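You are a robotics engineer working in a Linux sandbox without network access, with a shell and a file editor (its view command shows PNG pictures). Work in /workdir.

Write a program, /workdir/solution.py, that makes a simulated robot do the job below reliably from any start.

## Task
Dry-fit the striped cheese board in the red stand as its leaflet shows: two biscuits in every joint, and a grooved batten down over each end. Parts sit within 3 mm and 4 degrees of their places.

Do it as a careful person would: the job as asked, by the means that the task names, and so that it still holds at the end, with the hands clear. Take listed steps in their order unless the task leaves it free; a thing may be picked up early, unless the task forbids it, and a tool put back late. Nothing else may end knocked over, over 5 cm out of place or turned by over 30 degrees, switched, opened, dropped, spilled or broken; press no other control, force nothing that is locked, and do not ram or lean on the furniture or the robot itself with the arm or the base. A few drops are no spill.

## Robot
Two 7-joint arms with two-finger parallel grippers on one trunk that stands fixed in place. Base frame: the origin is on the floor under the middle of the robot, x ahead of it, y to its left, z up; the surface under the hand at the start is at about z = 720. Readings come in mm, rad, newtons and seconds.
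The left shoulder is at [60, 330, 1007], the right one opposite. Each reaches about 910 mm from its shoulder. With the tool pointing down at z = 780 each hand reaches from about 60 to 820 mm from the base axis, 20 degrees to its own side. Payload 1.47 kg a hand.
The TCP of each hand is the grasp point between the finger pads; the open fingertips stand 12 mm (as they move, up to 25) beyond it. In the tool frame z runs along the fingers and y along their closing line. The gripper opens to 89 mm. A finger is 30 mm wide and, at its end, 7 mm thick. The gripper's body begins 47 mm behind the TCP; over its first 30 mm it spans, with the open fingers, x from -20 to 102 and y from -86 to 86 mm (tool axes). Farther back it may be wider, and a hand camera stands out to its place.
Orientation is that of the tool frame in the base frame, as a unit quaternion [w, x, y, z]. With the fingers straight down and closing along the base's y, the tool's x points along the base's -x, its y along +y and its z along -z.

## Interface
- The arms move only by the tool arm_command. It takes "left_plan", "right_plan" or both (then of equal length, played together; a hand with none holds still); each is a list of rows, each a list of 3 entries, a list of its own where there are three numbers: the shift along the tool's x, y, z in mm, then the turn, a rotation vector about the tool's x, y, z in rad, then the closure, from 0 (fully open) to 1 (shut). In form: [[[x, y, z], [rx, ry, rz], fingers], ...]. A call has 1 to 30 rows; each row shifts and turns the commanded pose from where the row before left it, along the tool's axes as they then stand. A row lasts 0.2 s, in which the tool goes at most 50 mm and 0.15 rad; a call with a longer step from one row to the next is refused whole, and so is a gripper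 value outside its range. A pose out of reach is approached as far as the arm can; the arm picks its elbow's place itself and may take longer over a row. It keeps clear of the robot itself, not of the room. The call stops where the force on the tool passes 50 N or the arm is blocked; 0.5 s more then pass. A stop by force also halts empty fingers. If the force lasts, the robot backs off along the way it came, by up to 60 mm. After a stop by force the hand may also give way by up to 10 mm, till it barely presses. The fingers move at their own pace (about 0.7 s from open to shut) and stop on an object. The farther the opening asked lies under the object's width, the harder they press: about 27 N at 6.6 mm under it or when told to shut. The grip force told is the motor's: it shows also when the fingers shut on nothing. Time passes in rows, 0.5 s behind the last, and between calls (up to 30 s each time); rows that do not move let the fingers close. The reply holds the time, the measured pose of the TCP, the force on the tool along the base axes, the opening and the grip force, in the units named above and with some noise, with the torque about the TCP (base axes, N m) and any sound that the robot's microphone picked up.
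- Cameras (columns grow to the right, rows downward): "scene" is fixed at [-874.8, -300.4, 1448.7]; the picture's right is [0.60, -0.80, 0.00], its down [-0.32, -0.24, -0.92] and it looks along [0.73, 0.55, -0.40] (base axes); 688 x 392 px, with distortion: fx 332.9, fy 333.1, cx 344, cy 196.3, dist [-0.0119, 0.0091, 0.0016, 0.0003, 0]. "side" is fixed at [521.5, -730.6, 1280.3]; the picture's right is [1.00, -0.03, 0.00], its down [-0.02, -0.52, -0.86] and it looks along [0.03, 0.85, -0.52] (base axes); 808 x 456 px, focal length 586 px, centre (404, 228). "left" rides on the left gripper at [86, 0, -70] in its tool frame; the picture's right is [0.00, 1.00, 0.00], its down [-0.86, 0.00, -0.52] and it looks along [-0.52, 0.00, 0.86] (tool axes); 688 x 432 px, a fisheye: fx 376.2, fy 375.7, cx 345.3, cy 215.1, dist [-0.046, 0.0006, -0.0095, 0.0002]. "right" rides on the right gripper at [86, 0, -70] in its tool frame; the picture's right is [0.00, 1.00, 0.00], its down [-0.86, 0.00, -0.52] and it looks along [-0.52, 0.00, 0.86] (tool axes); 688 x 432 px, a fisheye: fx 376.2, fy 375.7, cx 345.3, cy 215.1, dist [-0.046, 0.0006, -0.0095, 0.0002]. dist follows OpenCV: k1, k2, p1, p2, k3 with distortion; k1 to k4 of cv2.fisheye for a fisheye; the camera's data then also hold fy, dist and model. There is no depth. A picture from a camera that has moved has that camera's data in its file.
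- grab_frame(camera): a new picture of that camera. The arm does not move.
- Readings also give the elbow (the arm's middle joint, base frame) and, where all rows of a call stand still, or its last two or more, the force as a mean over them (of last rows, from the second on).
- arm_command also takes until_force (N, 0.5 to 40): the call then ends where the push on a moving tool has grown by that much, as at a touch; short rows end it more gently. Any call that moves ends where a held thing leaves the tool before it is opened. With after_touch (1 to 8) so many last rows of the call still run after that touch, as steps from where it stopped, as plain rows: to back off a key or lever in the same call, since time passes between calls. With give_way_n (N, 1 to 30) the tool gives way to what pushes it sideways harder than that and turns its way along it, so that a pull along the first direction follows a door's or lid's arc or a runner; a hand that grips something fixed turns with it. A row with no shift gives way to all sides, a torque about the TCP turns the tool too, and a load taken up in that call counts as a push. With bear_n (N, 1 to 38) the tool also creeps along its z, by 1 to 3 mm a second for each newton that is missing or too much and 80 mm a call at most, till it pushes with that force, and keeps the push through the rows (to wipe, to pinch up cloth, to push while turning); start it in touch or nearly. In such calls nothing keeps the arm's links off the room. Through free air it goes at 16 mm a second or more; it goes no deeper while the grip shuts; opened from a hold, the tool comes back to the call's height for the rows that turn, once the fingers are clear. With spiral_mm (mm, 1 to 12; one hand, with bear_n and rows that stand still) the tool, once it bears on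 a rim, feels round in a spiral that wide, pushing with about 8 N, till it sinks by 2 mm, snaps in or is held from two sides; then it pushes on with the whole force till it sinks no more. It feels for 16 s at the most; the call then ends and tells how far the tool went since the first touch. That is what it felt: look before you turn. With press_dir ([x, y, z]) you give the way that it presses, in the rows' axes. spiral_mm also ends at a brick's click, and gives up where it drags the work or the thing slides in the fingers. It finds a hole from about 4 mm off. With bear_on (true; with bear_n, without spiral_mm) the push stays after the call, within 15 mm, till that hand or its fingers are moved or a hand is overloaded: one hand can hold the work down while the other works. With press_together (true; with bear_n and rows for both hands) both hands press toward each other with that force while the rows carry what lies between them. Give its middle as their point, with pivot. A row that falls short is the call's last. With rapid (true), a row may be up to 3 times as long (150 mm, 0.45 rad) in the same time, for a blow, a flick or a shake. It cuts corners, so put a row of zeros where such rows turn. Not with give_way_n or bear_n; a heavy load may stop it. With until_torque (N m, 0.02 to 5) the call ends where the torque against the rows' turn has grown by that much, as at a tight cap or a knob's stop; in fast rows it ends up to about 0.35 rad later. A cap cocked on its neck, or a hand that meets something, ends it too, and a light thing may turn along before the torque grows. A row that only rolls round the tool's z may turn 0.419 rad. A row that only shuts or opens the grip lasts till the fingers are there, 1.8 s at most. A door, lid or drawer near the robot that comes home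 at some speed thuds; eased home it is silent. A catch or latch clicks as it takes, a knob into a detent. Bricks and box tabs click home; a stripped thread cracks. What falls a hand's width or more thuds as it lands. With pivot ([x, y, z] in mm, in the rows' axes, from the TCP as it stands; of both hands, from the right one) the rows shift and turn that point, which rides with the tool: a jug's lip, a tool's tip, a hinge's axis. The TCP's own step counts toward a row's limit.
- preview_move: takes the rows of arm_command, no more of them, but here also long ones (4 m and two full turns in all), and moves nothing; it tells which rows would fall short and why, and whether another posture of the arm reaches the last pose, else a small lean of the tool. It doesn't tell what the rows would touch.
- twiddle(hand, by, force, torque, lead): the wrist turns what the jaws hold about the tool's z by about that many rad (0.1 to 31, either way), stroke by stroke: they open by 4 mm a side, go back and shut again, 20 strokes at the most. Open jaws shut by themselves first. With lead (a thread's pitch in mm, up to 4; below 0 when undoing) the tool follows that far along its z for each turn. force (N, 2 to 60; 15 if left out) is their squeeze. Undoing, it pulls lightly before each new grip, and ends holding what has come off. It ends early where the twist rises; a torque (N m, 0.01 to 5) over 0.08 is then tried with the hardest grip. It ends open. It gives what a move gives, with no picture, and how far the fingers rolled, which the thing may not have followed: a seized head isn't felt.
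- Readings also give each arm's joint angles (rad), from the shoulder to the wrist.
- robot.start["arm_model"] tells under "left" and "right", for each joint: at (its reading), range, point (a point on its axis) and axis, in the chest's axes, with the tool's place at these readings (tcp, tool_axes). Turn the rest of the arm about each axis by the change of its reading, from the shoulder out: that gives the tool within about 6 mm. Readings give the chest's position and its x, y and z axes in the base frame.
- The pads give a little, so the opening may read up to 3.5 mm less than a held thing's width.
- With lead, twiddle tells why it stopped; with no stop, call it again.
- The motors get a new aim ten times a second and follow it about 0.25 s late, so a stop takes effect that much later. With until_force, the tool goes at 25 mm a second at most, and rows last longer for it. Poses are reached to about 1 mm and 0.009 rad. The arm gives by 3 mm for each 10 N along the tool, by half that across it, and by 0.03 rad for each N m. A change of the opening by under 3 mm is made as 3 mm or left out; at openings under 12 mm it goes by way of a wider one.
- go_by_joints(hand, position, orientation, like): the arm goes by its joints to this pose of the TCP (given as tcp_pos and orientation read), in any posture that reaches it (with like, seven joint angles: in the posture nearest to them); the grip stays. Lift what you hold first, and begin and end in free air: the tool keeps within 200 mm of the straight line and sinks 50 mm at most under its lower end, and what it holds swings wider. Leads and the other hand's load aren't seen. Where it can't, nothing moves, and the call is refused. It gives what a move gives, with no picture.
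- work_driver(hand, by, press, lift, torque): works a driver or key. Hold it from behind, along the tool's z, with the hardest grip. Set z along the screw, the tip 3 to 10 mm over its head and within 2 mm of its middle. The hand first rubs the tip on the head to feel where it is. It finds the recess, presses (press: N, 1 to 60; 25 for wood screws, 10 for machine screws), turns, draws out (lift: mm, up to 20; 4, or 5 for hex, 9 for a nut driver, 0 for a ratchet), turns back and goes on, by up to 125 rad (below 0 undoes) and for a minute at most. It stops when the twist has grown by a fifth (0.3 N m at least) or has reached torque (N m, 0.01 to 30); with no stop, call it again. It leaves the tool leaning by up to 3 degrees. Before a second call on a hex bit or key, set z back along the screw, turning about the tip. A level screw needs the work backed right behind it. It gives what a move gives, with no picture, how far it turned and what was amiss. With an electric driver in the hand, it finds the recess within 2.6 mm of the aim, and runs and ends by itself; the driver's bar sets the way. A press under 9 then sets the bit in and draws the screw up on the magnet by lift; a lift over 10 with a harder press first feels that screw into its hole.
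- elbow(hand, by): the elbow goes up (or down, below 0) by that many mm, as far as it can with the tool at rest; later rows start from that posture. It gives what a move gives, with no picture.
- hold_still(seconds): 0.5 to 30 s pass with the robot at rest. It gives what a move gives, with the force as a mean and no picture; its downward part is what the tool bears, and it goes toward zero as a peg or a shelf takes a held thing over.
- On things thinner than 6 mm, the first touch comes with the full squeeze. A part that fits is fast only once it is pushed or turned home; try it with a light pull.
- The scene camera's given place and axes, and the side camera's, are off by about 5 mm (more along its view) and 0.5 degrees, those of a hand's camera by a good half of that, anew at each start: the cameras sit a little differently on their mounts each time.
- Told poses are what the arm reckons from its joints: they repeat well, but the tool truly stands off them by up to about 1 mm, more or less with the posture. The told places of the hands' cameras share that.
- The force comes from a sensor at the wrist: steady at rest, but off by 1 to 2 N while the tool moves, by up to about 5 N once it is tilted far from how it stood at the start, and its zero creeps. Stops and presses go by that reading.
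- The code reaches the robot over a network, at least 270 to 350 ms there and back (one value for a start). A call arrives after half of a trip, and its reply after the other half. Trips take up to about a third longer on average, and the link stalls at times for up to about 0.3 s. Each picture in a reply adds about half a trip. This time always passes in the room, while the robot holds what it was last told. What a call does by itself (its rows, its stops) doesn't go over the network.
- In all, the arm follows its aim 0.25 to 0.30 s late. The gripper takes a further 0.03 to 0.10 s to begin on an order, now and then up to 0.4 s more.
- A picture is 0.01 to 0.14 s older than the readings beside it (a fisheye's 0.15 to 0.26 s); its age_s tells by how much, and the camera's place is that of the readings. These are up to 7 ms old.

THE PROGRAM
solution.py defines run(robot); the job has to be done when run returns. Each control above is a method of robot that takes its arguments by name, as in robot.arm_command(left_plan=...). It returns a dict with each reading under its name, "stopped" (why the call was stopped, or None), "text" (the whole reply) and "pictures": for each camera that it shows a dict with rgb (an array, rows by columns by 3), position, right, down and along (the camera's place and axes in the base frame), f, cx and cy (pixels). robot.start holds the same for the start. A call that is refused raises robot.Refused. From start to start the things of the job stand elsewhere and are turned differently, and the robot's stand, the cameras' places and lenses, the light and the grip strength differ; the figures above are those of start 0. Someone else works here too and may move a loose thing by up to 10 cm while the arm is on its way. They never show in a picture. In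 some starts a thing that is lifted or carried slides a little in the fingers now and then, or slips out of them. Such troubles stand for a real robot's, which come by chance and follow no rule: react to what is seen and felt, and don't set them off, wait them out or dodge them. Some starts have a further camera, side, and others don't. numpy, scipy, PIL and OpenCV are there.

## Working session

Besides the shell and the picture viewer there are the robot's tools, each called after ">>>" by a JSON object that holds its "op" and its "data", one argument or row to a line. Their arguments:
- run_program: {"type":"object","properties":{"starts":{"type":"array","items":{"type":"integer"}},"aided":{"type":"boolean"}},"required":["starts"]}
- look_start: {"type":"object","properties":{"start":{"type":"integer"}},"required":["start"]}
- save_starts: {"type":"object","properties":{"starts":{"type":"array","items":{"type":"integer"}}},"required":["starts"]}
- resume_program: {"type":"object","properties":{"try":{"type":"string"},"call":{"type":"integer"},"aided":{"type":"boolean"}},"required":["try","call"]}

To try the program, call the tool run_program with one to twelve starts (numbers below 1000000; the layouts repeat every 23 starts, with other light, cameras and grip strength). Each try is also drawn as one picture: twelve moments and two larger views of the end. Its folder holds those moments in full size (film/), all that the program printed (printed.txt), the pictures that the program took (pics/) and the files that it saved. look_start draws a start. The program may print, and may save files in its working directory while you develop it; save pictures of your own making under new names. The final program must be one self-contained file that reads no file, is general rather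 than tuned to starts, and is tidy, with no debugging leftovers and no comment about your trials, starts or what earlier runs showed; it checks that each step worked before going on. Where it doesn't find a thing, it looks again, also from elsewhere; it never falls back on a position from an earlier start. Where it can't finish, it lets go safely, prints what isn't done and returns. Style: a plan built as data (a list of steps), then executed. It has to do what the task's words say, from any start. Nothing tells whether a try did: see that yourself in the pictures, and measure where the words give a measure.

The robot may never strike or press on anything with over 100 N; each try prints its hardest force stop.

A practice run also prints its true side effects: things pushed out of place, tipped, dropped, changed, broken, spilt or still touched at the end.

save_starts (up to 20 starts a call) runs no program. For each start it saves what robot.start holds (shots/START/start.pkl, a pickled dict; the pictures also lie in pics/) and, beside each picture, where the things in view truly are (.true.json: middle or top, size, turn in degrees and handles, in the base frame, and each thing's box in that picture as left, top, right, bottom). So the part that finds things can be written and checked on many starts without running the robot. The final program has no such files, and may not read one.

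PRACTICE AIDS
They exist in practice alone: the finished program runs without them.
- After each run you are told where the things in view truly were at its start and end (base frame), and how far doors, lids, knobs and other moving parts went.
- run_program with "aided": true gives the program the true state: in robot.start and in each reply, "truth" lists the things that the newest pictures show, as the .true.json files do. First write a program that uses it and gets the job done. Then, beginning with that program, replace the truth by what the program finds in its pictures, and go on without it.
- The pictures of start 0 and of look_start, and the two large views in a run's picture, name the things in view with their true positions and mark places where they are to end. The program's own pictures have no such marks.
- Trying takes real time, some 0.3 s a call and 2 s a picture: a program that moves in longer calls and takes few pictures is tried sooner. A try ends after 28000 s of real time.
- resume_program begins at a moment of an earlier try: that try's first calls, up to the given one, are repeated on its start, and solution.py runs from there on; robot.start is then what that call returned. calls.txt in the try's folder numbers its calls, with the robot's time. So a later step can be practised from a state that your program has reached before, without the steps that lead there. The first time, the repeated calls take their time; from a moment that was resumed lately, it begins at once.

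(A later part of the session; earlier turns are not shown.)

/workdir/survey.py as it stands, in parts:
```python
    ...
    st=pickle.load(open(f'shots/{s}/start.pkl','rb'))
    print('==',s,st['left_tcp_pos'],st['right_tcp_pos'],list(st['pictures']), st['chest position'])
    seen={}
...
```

View /workdir/pics/sv0.png

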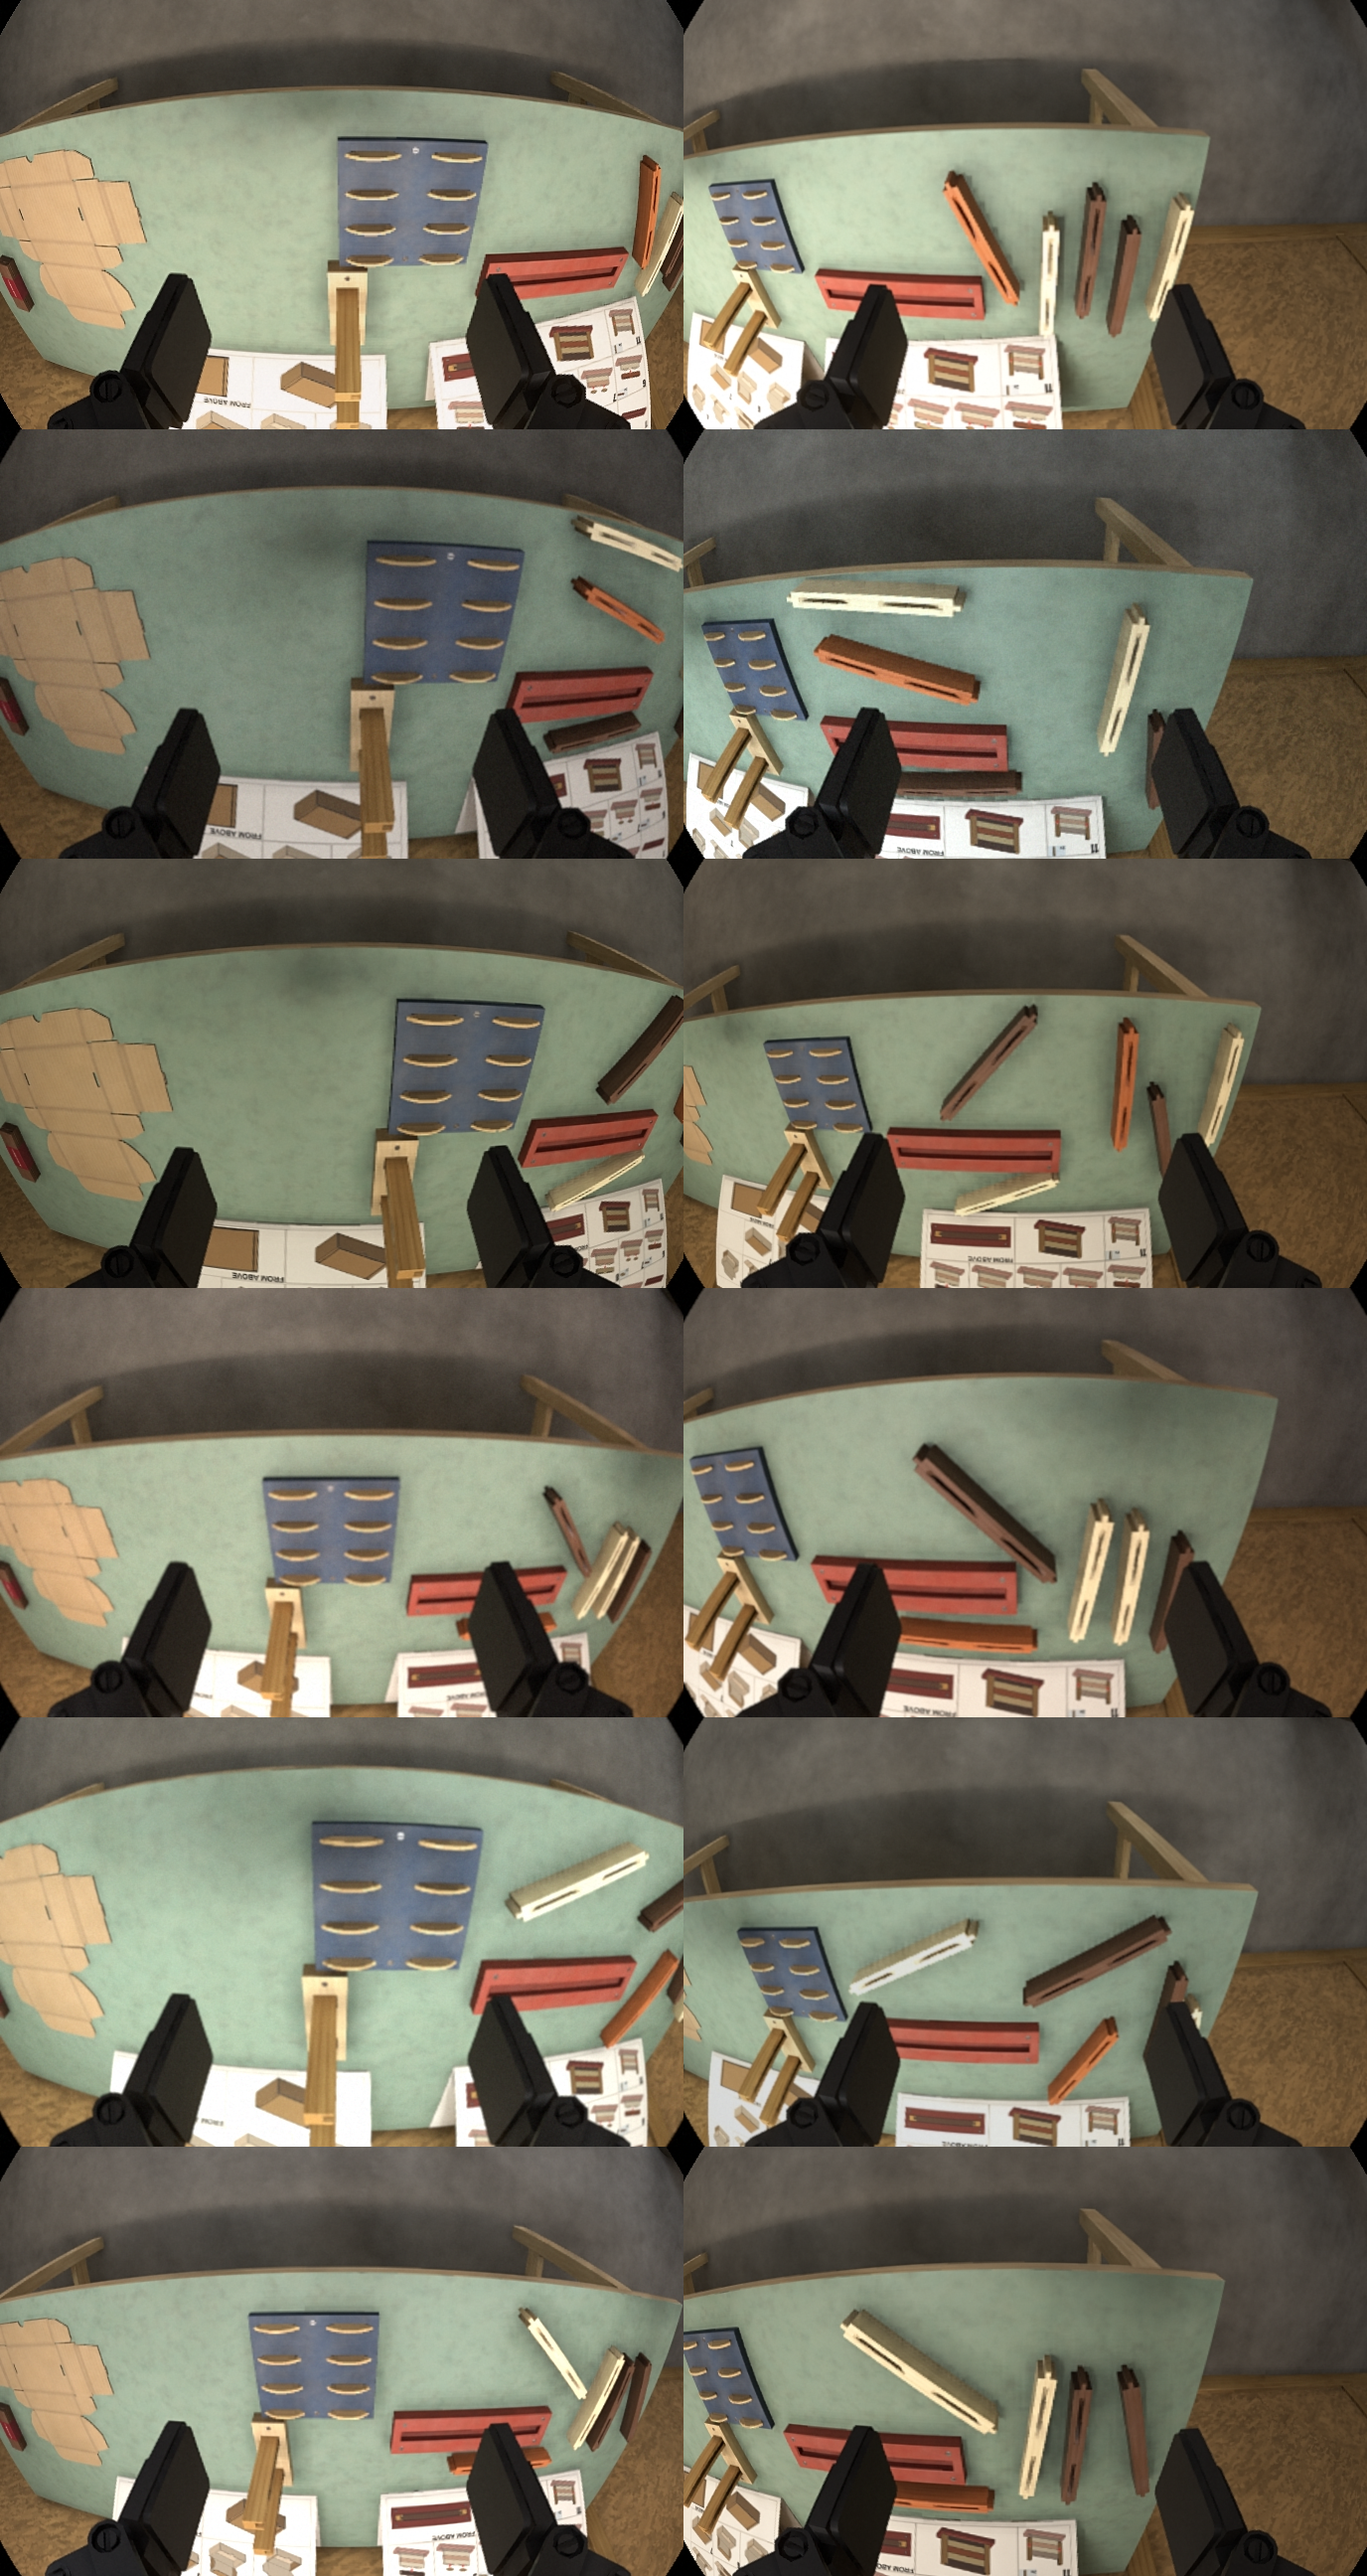

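View /workdir/pics/sv18.png

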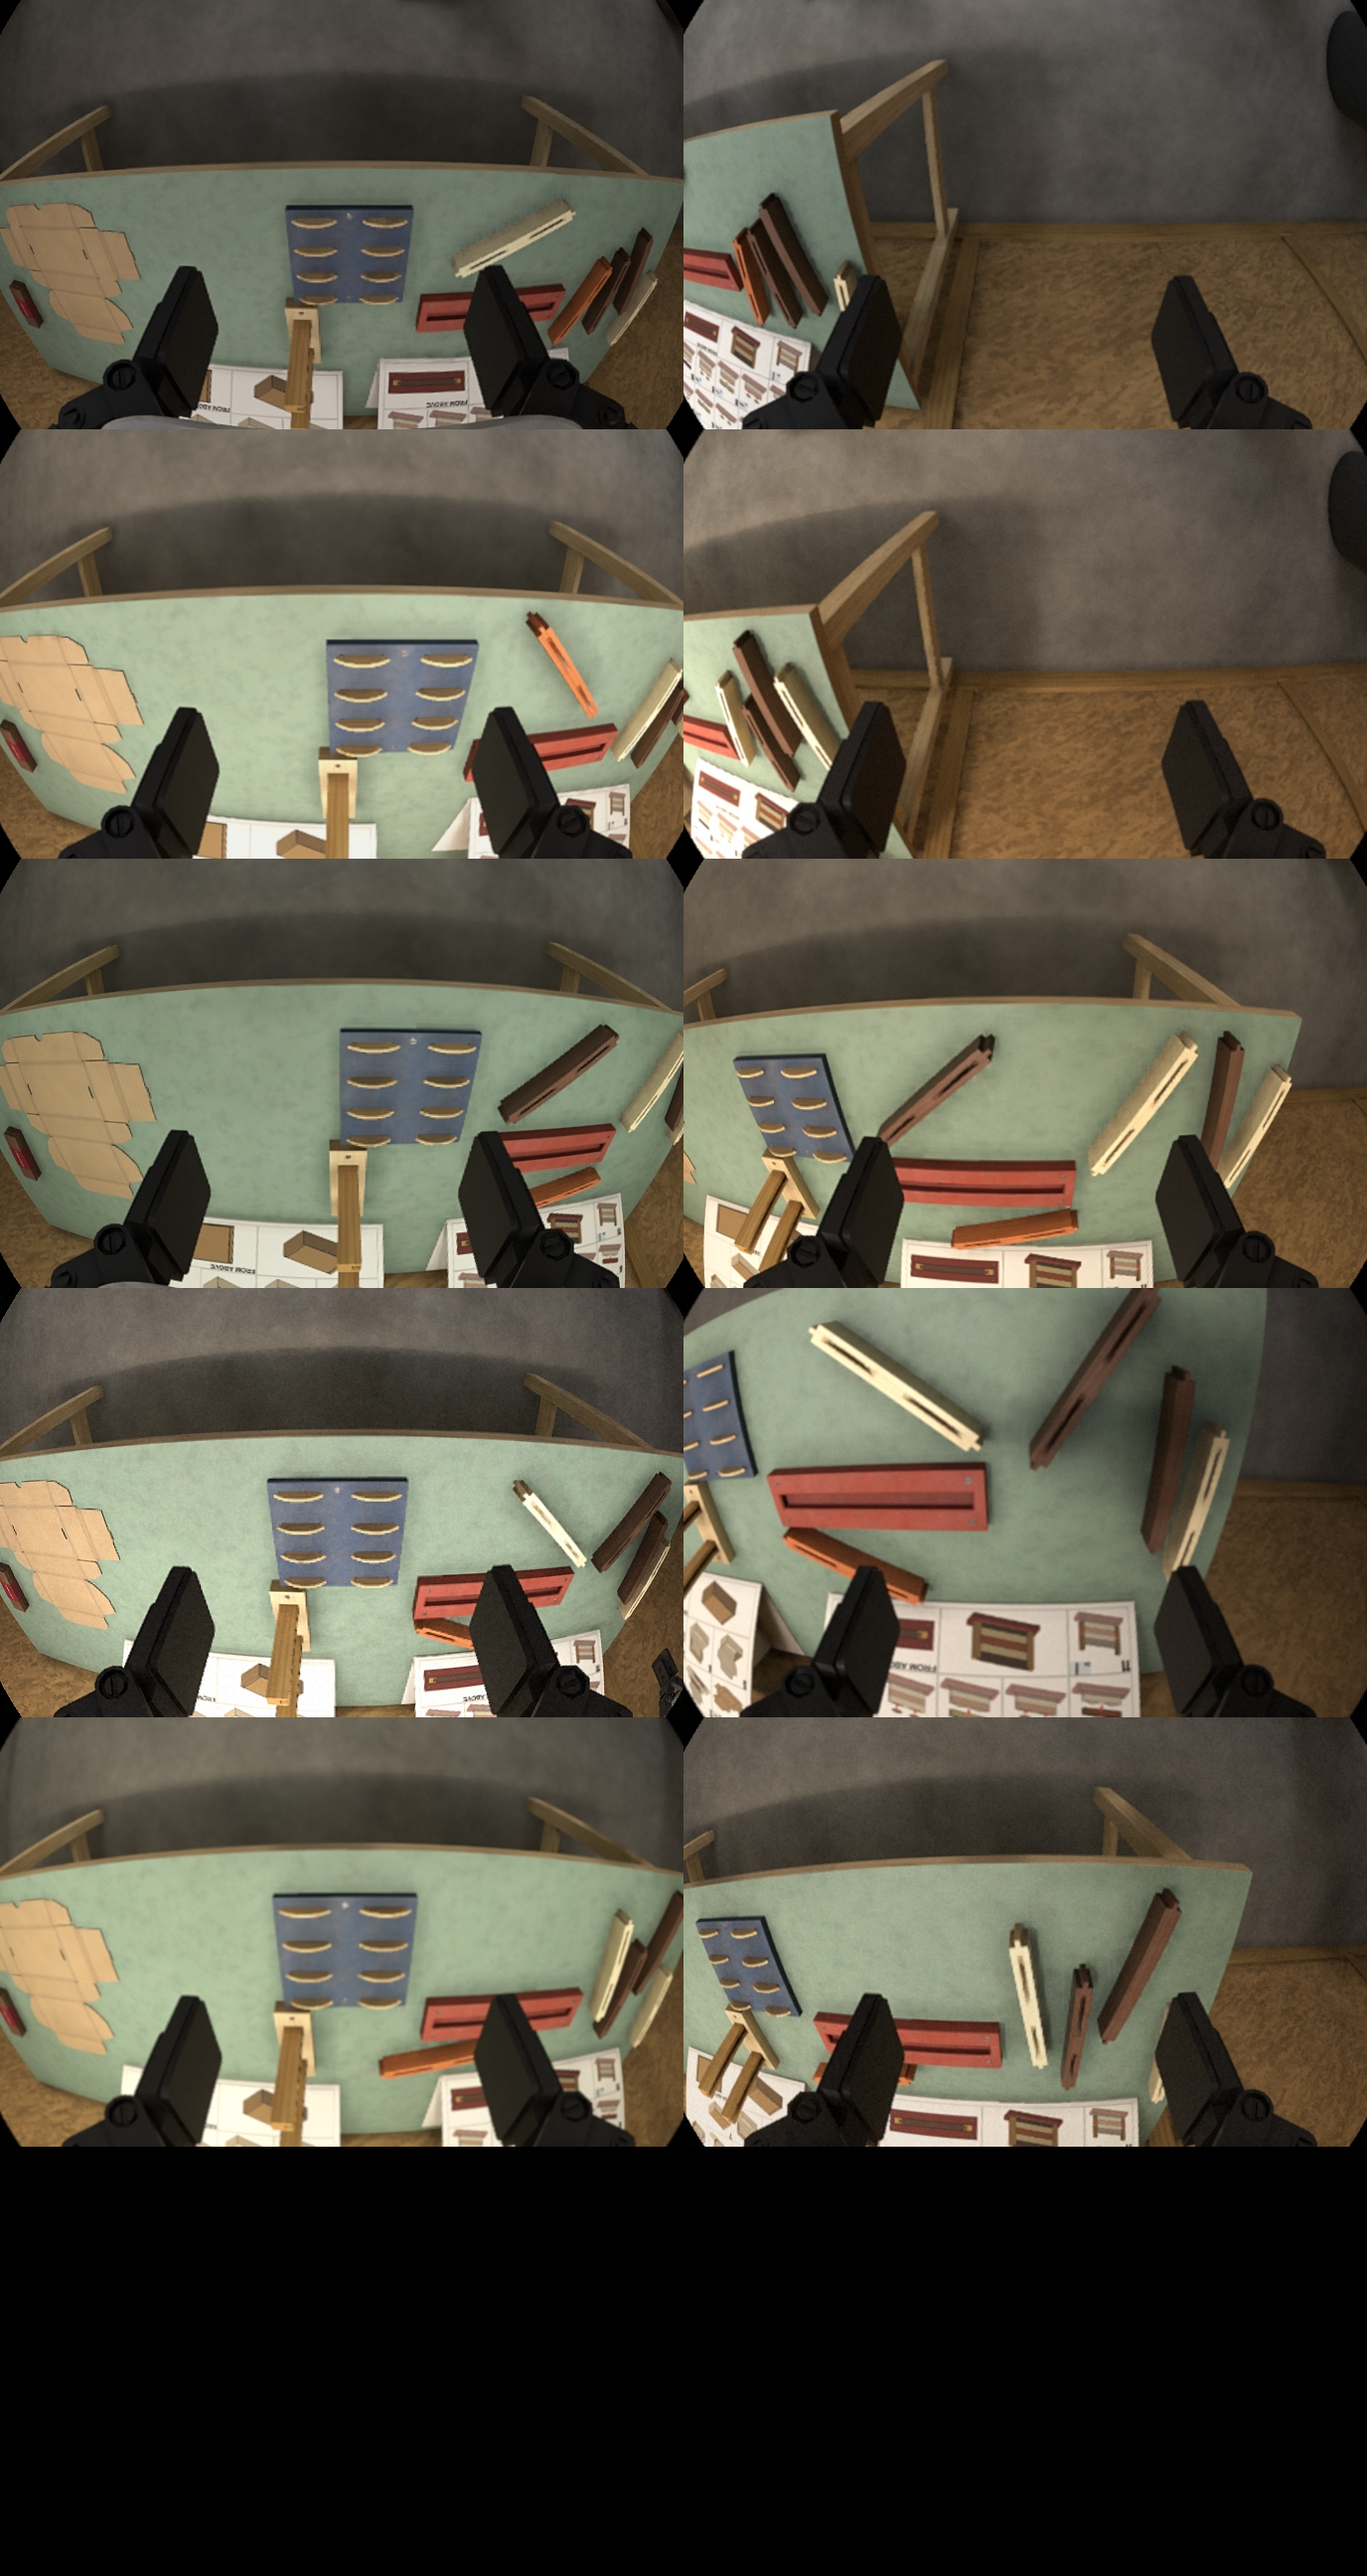

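```bash
mkdir -p /workdir/dev && cd /workdir && cat > dev/lib.py <<'E'
import json, pickle, numpy as np, cv2
from PIL import Image
from scipy.spatial.transform import Rotation as Rot
def loadpic(path):
    path=path.replace('.png','')
    p=json.load(open(path+'.json')); p['rgb']=np.array(Image.open(path+'.png').convert('RGB'))
    for k in('position','right','down','along','dist'):
        if k in p: p[k]=np.array(p[k],float)
    return p
def project(p,X):
    X=np.asarray(X,float)-p['position']
    R=np.array([p['right'],p['down'],p['along']])
    c=X@R.T
    if p.get('model')=='fisheye':
        r=np.hypot(c[...,0],c[...,1])+1e-9; th=np.arctan2(r,c[...,2]); k=p['dist']; t2=th*th
        d=th*(1+t2*(k[0]+t2*(k[1]+t2*(k[2]+t2*k[3]))))/r
        return np.stack([p['cx']+p['f']*d*c[...,0],p['cy']+p['fy']*d*c[...,1]],-1)
    return np.stack([p['cx']+p['f']*c[...,0]/c[...,2],p['cy']+p.get('fy',p['f'])*c[...,1]/c[...,2]],-1)
def ortho(p,z,x0,x1,y0,y1,s=2.0):
    # picture right = +y, down = +x
    xs=x0+np.arange(int((x1-x0)*s))/s; ys=y0+np.arange(int((y1-y0)*s))/s
    X,Y=np.meshgrid(xs,ys,indexing='ij')
    uv=project(p,np.stack([X,Y,np.full_like(X,z)],-1)).astype(np.float32)
    return cv2.remap(p['rgb'],uv[...,0],uv[...,1],cv2.INTER_CUBIC)
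def grid(im,x0,y0,s,step=50):
    im=im.copy()
    h,w=im.shape[:2]
    for x in np.arange(np.ceil(x0/step)*step,x0+h/s,step):
        r=int(round((x-x0)*s)); cv2.line(im,(0,r),(12,r),(255,255,0),1); im[r,::6]=(255,255,0); cv2.putText(im,'%g'%x,(14,r+4),0,0.4,(255,255,0),1)
    for y in np.arange(np.ceil(y0/step)*step,y0+w/s,step):
        c=int(round((y-y0)*s)); im[::6,min(c,w-1)]=(255,255,0); cv2.putText(im,'%g'%y,(c-10,12),0,0.4,(255,255,0),1)
    return im
def save(im,name): Image.fromarray(im).save('/workdir/pics/'+name+'.png')
E
python3 -c "
import sys; sys.path.insert(0,'dev')
from lib import *
p=loadpic('shots/21/pics/000_left')
save(grid(ortho(p,734,450,950,-300,500,1.5),450,-300,1.5),'a')
"
```

```text
(no output)
```

View /workdir/pics/a.png

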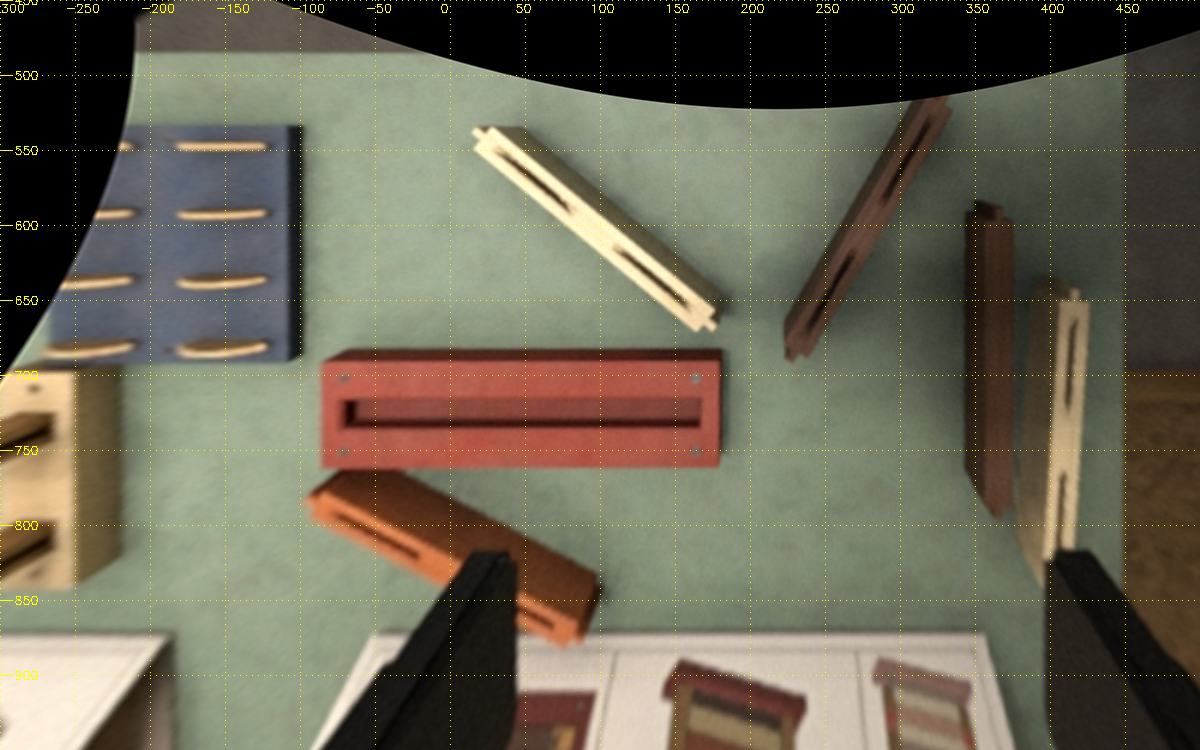

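```bash
cd /workdir && cat > dev/kin.py <<'E'
import numpy as np, pickle
from scipy.spatial.transform import Rotation as Rot
def rodr(a,t):
    K=np.array([[0,-a[2],a[1]],[a[2],0,-a[0]],[-a[1],a[0],0]])
    return np.eye(3)+np.sin(t)*K+(1-np.cos(t))*K@K
class Kin:
    def __init__(s,m,chest):
        s.at=np.array(m['at']); s.lim=np.array(m['range']); s.pt=np.array(m['point'])+chest
        s.ax=np.array(m['axis']); s.ax/=np.linalg.norm(s.ax,axis=1)[:,None]
        s.tcp=np.array(m['tcp'])+chest; s.R=np.array(m['tool_axes']).T
    def fk(s,q):
        R=np.eye(3); t=np.zeros(3); P=[];A=[]
        for i in range(7):
            p=R@s.pt[i]+t; a=R@s.ax[i]; P.append(p);A.append(a)
            Q=rodr(a,q[i]-s.at[i]); R=Q@R; t=Q@(t-p)+p
        return R@s.tcp+t,R@s.R,np.array(P),np.array(A)
    def ik(s,p,R,q,n=150):
        q=np.array(q,float)
        for i in range(n):
            x,Q,P,A=s.fk(q)
            e=np.r_[p-x,300*Rot.from_matrix(R@Q.T).as_rotvec()]
            if np.linalg.norm(e)<0.05: break
            J=np.r_[np.cross(A,x-P).T,300*A.T]
            d=J.T@np.linalg.solve(J@J.T+100*np.eye(6),e)
            d*=min(1,0.3/np.abs(d).max())
            q=np.clip(q+d,s.lim[:,0]+.05,s.lim[:,1]-.05)
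        return q,np.linalg.norm(e)
def tool(close_yaw,lean,pitch=0):
    # y axis at close_yaw (deg, horizontal); lean: z tips toward the camera side(+x)
    c=np.radians(close_yaw); y=np.array([np.cos(c),np.sin(c),0]); z=np.array([0,0,-1.]); x=np.cross(y,z)
    R=np.array([x,y,z]).T
    return R@Rot.from_rotvec([np.radians(pitch),0,0]).as_matrix()@Rot.from_rotvec([0,np.radians(lean),0]).as_matrix()
if __name__=='__main__':
    st=pickle.load(open('shots/1/start.pkl','rb'))
    K={h:Kin(st['arm_model'][h],np.array(st['chest position'])) for h in('left','right')}
    for h in K:
        x,R,P,A=K[h].fk(np.zeros(7)); print(h,x.round(1),R.round(2),P.round(1),A.round(2),sep='\n')
    print(tool(0,30).round(2),tool(180,30).round(2))
    # right arm: camera toward +y, z tips to +y  -> close_yaw 0 ; left: 180
    for h,cy in(('right',0),('left',180)):
        for lean in(0,10,20,30,40,50):
            for z in(750,820,900,960):
                row=[]
                for y in range(-400,500,50):
                    # max x
                    best=0;q=K[h].at
                    for x in range(600,860,10):
                        q,e=K[h].ik(np.array([x,y,z]),tool(cy,lean),q,60)
                        if e>0.5:
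                            break
                        best=x
                    row.append(best)
                print(h,lean,z,row)
E
time python3 dev/kin.py
```

```text
left
[ -40.8  330.1 1889.3]
[[-1.  0. -0.]
 [-0. -1.  0.]
 [-0.  0.  1.]]
[[  60.2  330.1 1007. ]
 [  60.2  330.1 1007. ]
 [  60.3  330.1 1300. ]
 [ 112.7  330.1 1300. ]
 [  35.2  330.1 1642.5]
 [  35.2  330.1 1642.5]
 [ -40.8  330.1 1739.5]]
[[ 0.  0. -1.]
 [-0.  1.  0.]
 [-0. -0. -1.]
 [-0.  1. -0.]
 [-0. -0. -1.]
 [ 0.  1. -0.]
 [ 0. -0. -1.]]
right
[ -40.7 -329.9 1889.4]
[[-1. -0.  0.]
 [ 0. -1. -0.]
 [ 0. -0.  1.]]
[[  60.2 -329.9 1007. ]
 [  60.2 -329.9 1007. ]
 [  60.3 -329.9 1300. ]
 [ 112.8 -329.9 1300. ]
 [  35.3 -329.9 1642.6]
 [  35.3 -329.9 1642.6]
 [ -40.7 -329.9 1739.6]]
[[ 0.  0.  1.]
 [ 0.  1.  0.]
 [ 0. -0.  1.]
 [ 0.  1. -0.]
 [ 0. -0.  1.]
 [ 0.  1.  0.]
 [ 0. -0.  1.]]
[[ 0.    1.    0.  ]
 [ 0.87  0.    0.5 ]
 [ 0.5   0.   -0.87]] [[-0.   -1.   -0.  ]
 [-0.87  0.   -0.5 ]
 [ 0.5   0.   -0.87]]
right 0 750 [0, 0, 0, 0, 0, 0, 0, 0, 0, 0, 0, 0, 0, 0, 0, 0, 0, 0]
right 0 820 [0, 0, 0, 0, 0, 0, 0, 0, 0, 0, 0, 0, 0, 0, 0, 0, 0, 0]
right 0 900 [0, 0, 0, 0, 0, 0, 0, 0, 0, 0, 0, 0, 0, 0, 0, 0, 0, 0]
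right 0 960 [0, 0, 0, 0, 0, 0, 0, 0, 0, 0, 0, 0, 0, 0, 0, 0, 0, 0]
right 10 750 [0, 0, 0, 0, 0, 0, 0, 0, 0, 0, 0, 0, 0, 0, 0, 0, 0, 0]
right 10 820 [0, 0, 0, 0, 0, 0, 0, 0, 0, 0, 0, 0, 0, 0, 0, 0, 0, 0]
right 10 900 [0, 0, 0, 0, 0, 0, 0, 0, 0, 0, 0, 0, 0, 0, 0, 0, 0, 0]
right 10 960 [0, 0, 0, 0, 0, 0, 0, 0, 0, 0, 0, 0, 0, 0, 0, 0, 0, 0]
right 20 750 [0, 0, 0, 0, 0, 0, 0, 0, 0, 0, 0, 0, 0, 0, 0, 0, 0, 0]
right 20 820 [0, 0, 0, 0, 0, 0, 0, 0, 0, 0, 0, 0, 0, 0, 0, 0, 0, 0]
right 20 900 [0, 0, 0, 0, 0, 0, 0, 0, 0, 0, 0, 0, 0, 0, 0, 0, 0, 0]
right 20 960 [0, 0, 0, 0, 0, 0, 0, 0, 0, 0, 0, 0, 0, 0, 0, 0, 0, 0]
right 30 750 [0, 0, 0, 0, 0, 0, 0, 0, 0, 0, 0, 0, 0, 0, 0, 0, 0, 0]
right 30 820 [0, 0, 0, 0, 0, 0, 0, 0, 0, 0, 0, 0, 0, 0, 0, 0, 0, 0]
right 30 900 [0, 0, 0, 0, 0, 0, 0, 0, 0, 0, 0, 0, 0, 0, 0, 0, 0, 0]
right 30 960 [0, 0, 0, 0, 0, 0, 0, 0, 0, 0, 0, 0, 0, 0, 0, 0, 0, 0]
right 40 750 [0, 0, 0, 0, 0, 0, 0, 0, 0, 0, 0, 0, 0, 0, 0, 0, 0, 0]
right 40 820 [0, 0, 0, 0, 0, 0, 0, 0, 0, 0, 0, 0, 0, 0, 0, 0, 0, 0]
right 40 900 [0, 0, 0, 0, 0, 0, 0, 0, 0, 0, 0, 0, 0, 0, 0, 0, 0, 0]
right 40 960 [0, 0, 0, 0, 0, 0, 0, 0, 0, 0, 0, 0, 0, 0, 0, 0, 0, 0]
right 50 750 [0, 0, 0, 0, 0, 0, 0, 0, 0, 0, 0, 0, 0, 0, 0, 0, 0, 0]
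right 50 820 [0, 0, 0, 0, 0, 0, 0, 0, 0, 0, 0, 0, 0, 0, 0, 0, 0, 0]
right 50 900 [0, 0, 0, 0, 0, 0, 0, 0, 0, 0, 0, 0, 0, 0, 0, 0, 0, 0]
right 50 960 [0, 0, 0, 0, 0, 0, 0, 0, 0, 0, 0, 0, 0, 0, 0, 0, 0, 0]
left 0 750 [0, 0, 0, 0, 0, 600, 640, 670, 700, 720, 740, 760, 770, 780, 780, 780, 780, 770]
left 0 820 [0, 0, 0, 0, 0, 600, 640, 670, 700, 720, 740, 760, 770, 770, 780, 780, 770, 770]
left 0 900 [0, 0, 0, 0, 0, 0, 620, 660, 680, 710, 730, 740, 750, 760, 760, 770, 760, 760]
left 0 960 [0, 0, 0, 0, 0, 0, 600, 640, 670, 690, 710, 730, 740, 740, 750, 750, 750, 740]
left 10 750 [0, 0, 0, 0, 0, 630, 670, 700, 720, 740, 760, 770, 780, 780, 780, 780, 770, 760]
left 10 820 [0, 0, 0, 0, 0, 630, 670, 700, 720, 740, 750, 770, 770, 780, 780, 780, 770, 760]
left 10 900 [0, 0, 0, 0, 0, 620, 650, 680, 710, 730, 740, 750, 760, 770, 770, 760, 760, 750]
left 10 960 [0, 0, 0, 0, 0, 600, 630, 670, 690, 710, 730, 740, 750, 750, 750, 750, 740, 730]
left 20 750 [0, 0, 0, 0, 620, 660, 690, 720, 740, 750, 760, 770, 780, 780, 780, 770, 760, 750]
left 20 820 [0, 0, 0, 0, 620, 660, 690, 720, 740, 750, 760, 770, 780, 780, 780, 770, 760, 750]
left 20 900 [0, 0, 0, 0, 610, 650, 680, 710, 730, 740, 750, 760, 770, 770, 770, 760, 750, 740]
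left 20 960 [0, 0, 0, 0, 600, 630, 670, 690, 710, 730, 740, 750, 750, 750, 750, 740, 730, 720]
left 30 750 [0, 0, 0, 610, 650, 680, 710, 730, 750, 760, 770, 780, 780, 780, 770, 760, 750, 740]
left 30 820 [0, 0, 0, 610, 650, 680, 710, 730, 750, 760, 770, 780, 780, 780, 770, 760, 750, 740]
left 30 900 [0, 0, 0, 610, 640, 680, 700, 720, 740, 760, 760, 770, 770, 770, 760, 760, 740, 730]
left 30 960 [0, 0, 0, 0, 630, 660, 690, 710, 730, 740, 750, 760, 760, 760, 750, 740, 730, 710]
left 40 750 [0, 0, 0, 630, 670, 700, 720, 740, 750, 770, 770, 780, 780, 770, 770, 750, 740, 720]
left 40 820 [0, 0, 600, 640, 670, 700, 720, 740, 760, 770, 780, 780, 780, 780, 770, 760, 740, 720]
left 40 900 [0, 0, 0, 640, 670, 700, 720, 740, 750, 770, 770, 770, 770, 770, 760, 750, 730, 710]
left 40 960 [0, 0, 0, 630, 660, 690, 710, 730, 750, 760, 760, 760, 760, 760, 750, 740, 720, 700]
left 50 750 [0, 0, 600, 640, 680, 700, 730, 740, 760, 770, 770, 770, 770, 760, 750, 740, 720, 700]
left 50 820 [0, 0, 620, 650, 690, 710, 730, 750, 760, 770, 780, 780, 780, 770, 760, 750, 730, 710]
left 50 900 [0, 0, 620, 660, 690, 710, 730, 750, 760, 770, 780, 780, 780, 770, 760, 740, 720, 700]
left 50 960 [0, 0, 610, 650, 680, 710, 730, 740, 760, 770, 770, 770, 770, 760, 750, 730, 720, 690]
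real	0m15.898s
user	0m16.010s
sys	0m0.060s
```

```bash
cd /workdir && cat > dev/xbase.py <<'E'
import numpy as np, pickle
from scipy.spatial.transform import Rotation as Rot
np.set_printoptions(precision=2,suppress=True,linewidth=150)
def tool(close_yaw,lean,pitch=0):
    c=np.radians(close_yaw); y=np.array([np.cos(c),np.sin(c),0]); z=np.array([0,0,-1.]); x=np.cross(y,z)
    R=np.array([x,y,z]).T
    return R@Rot.from_rotvec([np.radians(pitch),0,0]).as_matrix()@Rot.from_rotvec([0,np.radians(lean),0]).as_matrix()
def q2R(q): return Rot.from_quat([q[1],q[2],q[3],q[0]]).as_matrix()
def R2q(R):
    x,y,z,w=Rot.from_matrix(R).as_quat(); return [float(w),float(x),float(y),float(z)]
class H:
    def __init__(s,robot,side):
        s.r=robot; s.side=side; s.g=0.0; s.read(robot.start); s.cp,s.cR=s.p.copy(),s.R.copy()
    def read(s,d):
        s.d=d; s.p=np.array(d[s.side+'_tcp_pos']); s.R=q2R(d[s.side+'_orientation']); s.f=np.array(d[s.side+'_ft_force']); s.q=np.array(d[s.side+'_joint angles']); s.w=d[s.side+'_gripper_width']
    def show(s,tag=''):
        print(tag,s.side,'t',s.d['time_s'],'p',s.p,'err',s.p-s.cp,'rot mrad',1000*Rot.from_matrix(s.R@s.cR.T).as_rotvec(),'f',s.f,'w',s.w,'q',s.q,'stop',s.d['stopped'],'pics',list(s.d.get('pictures',{})))
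    def rows(s,p,R,step=45,n=None):
        rv=Rot.from_matrix(s.cR.T@R).as_rotvec(); d=np.array(p)-s.cp
        n=n or int(max(1,np.ceil(np.linalg.norm(d)/step),np.ceil(np.linalg.norm(rv)/0.14)))
        out=[];Q=s.cR
        for i in range(n):
            out.append([[float(v) for v in Q.T@d/n],[float(v) for v in rv/n],s.g]); Q=Q@Rot.from_rotvec(rv/n).as_matrix()
        s.cp=np.array(p,float); s.cR=R
        return out
    def send(s,rows,**k):
        for i in range(0,len(rows),30):
            s.read(s.r.arm_command(**{s.side+'_plan':rows[i:i+30]},**k))
        return s.d
    def go(s,p,R=None,step=45,n=None,**k):
        return s.send(s.rows(p,s.cR if R is None else R,step,n),**k)
    def grip(s,g):
        s.g=g; return s.send([[[0,0,0],[0,0,0],g]])
    def joints(s,p,R,like=None):
        k={} if like is None else {'like':[float(v) for v in like]}
        s.read(s.r.go_by_joints(hand=s.side,position=[float(v) for v in p],orientation=R2q(R),**k)); s.cp=np.array(p,float); s.cR=R
    def pic(s): return s.r.grab_frame(camera=s.side)
E
cat > dev/x1.py <<'E'
def run(robot):
    L=H(robot,'left'); R=H(robot,'right')
    print({k:(v if k not in('pictures','arm_model','text') else '..') for k,v in robot.start.items()})
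    # start 21: stand (725,50)
    L.go([600,150,950],tool(180,31)); L.show('a'); print(L.d['text']); print(L.d.keys())
    d=L.pic(); print(d.keys(), d['text'])
    L.go([725,90,850]); L.show('b'); L.pic()
    L.go([725,40,790]); L.show('c'); L.pic()
    L.go([725,160,790]); L.show('d'); L.pic()
    L.send([[[0,0,0],[0,0,0],0.]]); L.show('zero')
    L.send([[[0,0,0],[0,0,0],0.]]*3); L.show('zero3')
    L.go([725,160,790.3]); L.show('+.3')
    L.go([725.3,160,790.3]); L.show('+.3x')
    L.go([725.6,160,790.3]); L.show('+.3x')
    L.go([725,160,860]); 
    # maple at (600,104) yaw 50
    c=np.array([600,104,0]); u=np.array([np.cos(np.radians(50)),np.sin(np.radians(50)),0])
    L.go(c+u*40+[0,0,860],tool(140,31)); L.show('e'); L.pic()
    L.go(c+u*-20+[0,0,795]); L.show('f'); L.pic()
    L.go(c+u*80+[0,0,795]); L.show('g'); L.pic()
    L.go(c+u*80+[0,0,900]);
    L.go([620,150,900],tool(270,20)); L.show('h');
    L.go([700,150,900],tool(270,85)); L.show('leaflet'); L.pic()
    L.go([620,150,900],tool(270,20)); 
    L.go([500,350,950],tool(180,0)); L.show('park')
    try:
        R.joints([560,-250,950],tool(0,31))
    except robot.Refused as e: print(e)
    R.show('r'); print(R.d['text']); R.pic()
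    R.go([593,-200,795]); R.show('rack'); R.pic()
    R.go([593,-250,800],tool(0,55)); R.show('rack'); R.pic()
    R.go([593,-300,960],tool(0,31));
    R.go([730,-300,935],tool(0,31)); R.show('batten'); R.pic()
    R.go([730,-350,880],tool(0,60)); R.show('batten'); R.pic()
    R.go([600,-350,960],tool(0,31));
    for g in (0.3,0.6,0.8,0.9,1.0):
        R.grip(g); R.show('grip %g'%g)
    R.pic()
    R.go([560,-380,790],tool(0,0)); R.show('over')
    R.go([560,-380,730],step=5,until_force=4); R.show('touch'); print(R.d['text'])
    R.send([[[0,0,0],[0,0,0],1.]]*3); R.show('zero3'); print(R.d['text'])
    R.send([[[0,0,-10],[0,0,0],1.]]); R.show('up10')
E
cat dev/xbase.py dev/x1.py > solution.py
```

```text
(no output)
```

>>> {"op": "run_program", "data": {
  "starts": [21]
}}

```text
start 21: the program ran to its end; ended at 72 s after 48 calls; force stops 0; side effects: none; picture: runs/004_start21/film.png
truly, at the start (base frame, mm): tongued walnut stave middle [599.0, 275.0, 737.0], turned -30.0 degrees; tongued maple stave middle [736.0, 398.0, 737.0], turned -4.0 degrees; tongued cherry stave middle [814.0, 10.0, 737.0], turned 62.0 degrees; tongued maple stave middle [600.0, 104.0, 737.0], turned -130.0 degrees; tongued walnut stave middle [685.0, 357.0, 737.0], turned 0.0 degrees; oval beech biscuit middle [549.0, -146.0, 737.0], turned -90.0 degrees; oval beech biscuit middle [593.0, -146.0, 737.0], turned -90.0 degrees; oval beech biscuit middle [637.0, -146.0, 737.0], turned -90.0 degrees; oval beech biscuit middle [681.0, -146.0, 737.0], turned -90.0 degrees; oval beech biscuit middle [549.0, -234.0, 737.0], turned -90.0 degrees; oval beech biscuit middle [593.0, -234.0, 737.0], turned -90.0 degrees; oval beech biscuit middle [637.0, -234.0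, 737.0], turned -90.0 degrees; oval beech biscuit middle [681.0, -234.0, 737.0], turned -90.0 degrees; grooved oak batten middle [730.0, -260.0, 811.0], turned -90.0 degrees; grooved oak batten middle [800.0, -260.0, 811.0], turned -90.0 degrees; cheese board leaflet middle [982.0, 150.0, 853.0], turned -90.0 degrees
truly, at the end (base frame, mm): tongued walnut stave middle [599.0, 275.0, 737.0], turned -30.0 degrees; tongued maple stave middle [736.0, 398.0, 737.0], turned -4.0 degrees; tongued cherry stave middle [814.0, 10.0, 737.0], turned 62.0 degrees; tongued maple stave middle [600.0, 104.0, 737.0], turned -130.0 degrees; tongued walnut stave middle [685.0, 357.0, 737.0], turned 0.0 degrees; oval beech biscuit middle [637.0, -146.0, 737.0], turned -90.0 degrees; oval beech biscuit middle [681.0, -146.0, 737.0], turned -90.0 degrees; oval beech biscuit middle [549.0, -234.0, 737.0], turned -90.0 degrees; oval beech biscuit middle [593.0, -234.0, 737.0], turned -90.0 degrees; oval beech biscuit middle [637.0, -234.0, 737.0], turned -90.0 degrees; oval beech biscuit middle [681.0, -234.0, 737.0], turned -90.0 degrees; grooved oak batten middle [730.0, -260.0, 811.0], turned -90.0 degrees; grooved oak batten middle [800.0, -260.0, 811.0], turned -90.0 degrees; brown mailer left lid wing middle [776.0, -626.0, 721.0], turned to 0.0 degrees (shut 90.0, open 0.0); brown mailer front wall middle [550.0, -720.0, 721.0], turned to 0.0 degrees (shut 90.0, open 0.0); brown mailer middle [625.0, -720.0, 721.0], turned -90.0 degrees
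truly, parts that move: brown mailer left inner wall turns from 90 (shut) to 0 (open) degrees: 0 at the start, 0 to 0 on the way, 0 at the end; brown mailer left lid wing turns from 90 (shut) to 0 (open) degrees: 0 at the start, 0 to 0 on the way, 0 at the end; brown mailer front wall turns from 90 (shut) to 0 (open) degrees: 0 at the start, 0 to 0 on the way, 0 at the end
  744.3] err [ 0.2  0.1 14.3] rot mrad [1.41 4.24 0.  ] f [ 0.  -0.1  0.3] w 0.0 q [ 0.32  0.53 -0.42  2.1   0.38  0.59 -1.94] stop stopped in row 11 (right hand): the force on the tool changed by as much as was asked; the commanded pose now lies on the row's line, as far along as the tool got pics []
time_s: 68.5
left_tcp_pos: [499.6, 350.1, 950.2]
left_orientation: [-0.002, 0.708, -0.706, 0.001]
left_ft_force: [0.0, 0.2, 0.2]
left_wrist_torque: [-0.04, 0.0, 0.0]
left_gripper_width: 88.8
left_grip_force: 0.2
left_joint angles: [-0.101, -0.082, 0.054, 2.183, 0.003, 1.037, -1.616]
left_elbow: [89.0, 330.0, 1303.2]
right_tcp_pos: [560.2, -379.9, 744.3]
right_orientation: [-0.002, 0.707, 0.707, -0.001]
right_ft_force: [0.0, -0.1, 0.3]
right_wrist_torque: [0.0, -0.01, 0.0]
right_gripper_width: 0.0
right_grip_force: 21.8
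right_joint angles: [0.323, 0.527, -0.421, 2.096, 0.379, 0.593, -1.937]
right_elbow: [246.0, -290.1, 1236.1]
right joints allow a turn about the tool's z of: [5.411, -2.094]
chest position: [0.1, 0.1, 1006.9]
chest axes: [[1.0, 0.0, 0.0], [0.0, 1.0, 0.0], [0.0, 0.0, 1.0]]
stopped in row 11 (right hand): the force on the tool changed by as much as was asked; the commanded pose now lies on the row's line, as far along as the tool got
zero3 right t 70.7 p [ 560.  -379.8  745.3] err [ 0.   0.2 15.3] rot mrad [1.41 4.24 0.  ] f [ 0.   0.1 -0.3] w 0.0 q [ 0.32  0.53 -0.42  2.1   0.38  0.59 -1.94] stop None pics []
time_s: 70.7
left_tcp_pos: [499.5, 350.1, 950.2]
left_orientation: [-0.002, 0.708, -0.706, 0.001]
left_ft_force: [-0.3, 0.4, 0.2]
left_mean force: [-0.12, 0.32, -0.03]
left_wrist_torque: [-0.06, -0.04, 0.01]
left_gripper_width: 88.8
left_grip_force: 0.0
left_joint angles: [-0.101, -0.082, 0.054, 2.183, 0.003, 1.037, -1.616]
left_elbow: [89.0, 330.0, 1303.2]
right_tcp_pos: [560.0, -379.8, 745.3]
right_orientation: [-0.002, 0.707, 0.707, -0.001]
right_ft_force: [0.0, 0.1, -0.3]
right_mean force: [0.09, 0.06, 0.34]
right_wrist_torque: [-0.01, 0.0, 0.0]
right_gripper_width: 0.0
right_grip_force: 21.9
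right_joint angles: [0.323, 0.525, -0.422, 2.098, 0.379, 0.595, -1.937]
right_elbow: [244.8, -291.1, 1237.0]
right joints allow a turn about the tool's z of: [5.411, -2.094]
chest position: [0.1, 0.1, 1006.9]
chest axes: [[1.0, 0.0, 0.0], [0.0, 1.0, 0.0], [0.0, 0.0, 1.0]]
up10 right t 71.8 p [ 559.4 -379.9  755. ] err [-0.6  0.1 25. ] rot mrad [1.41 4.24 0.  ] f [ 0.2  0.1 -0.2] w 0.0 q [ 0.33  0.5  -0.43  2.1   0.36  0.61 -1.93] stop None pics []
```

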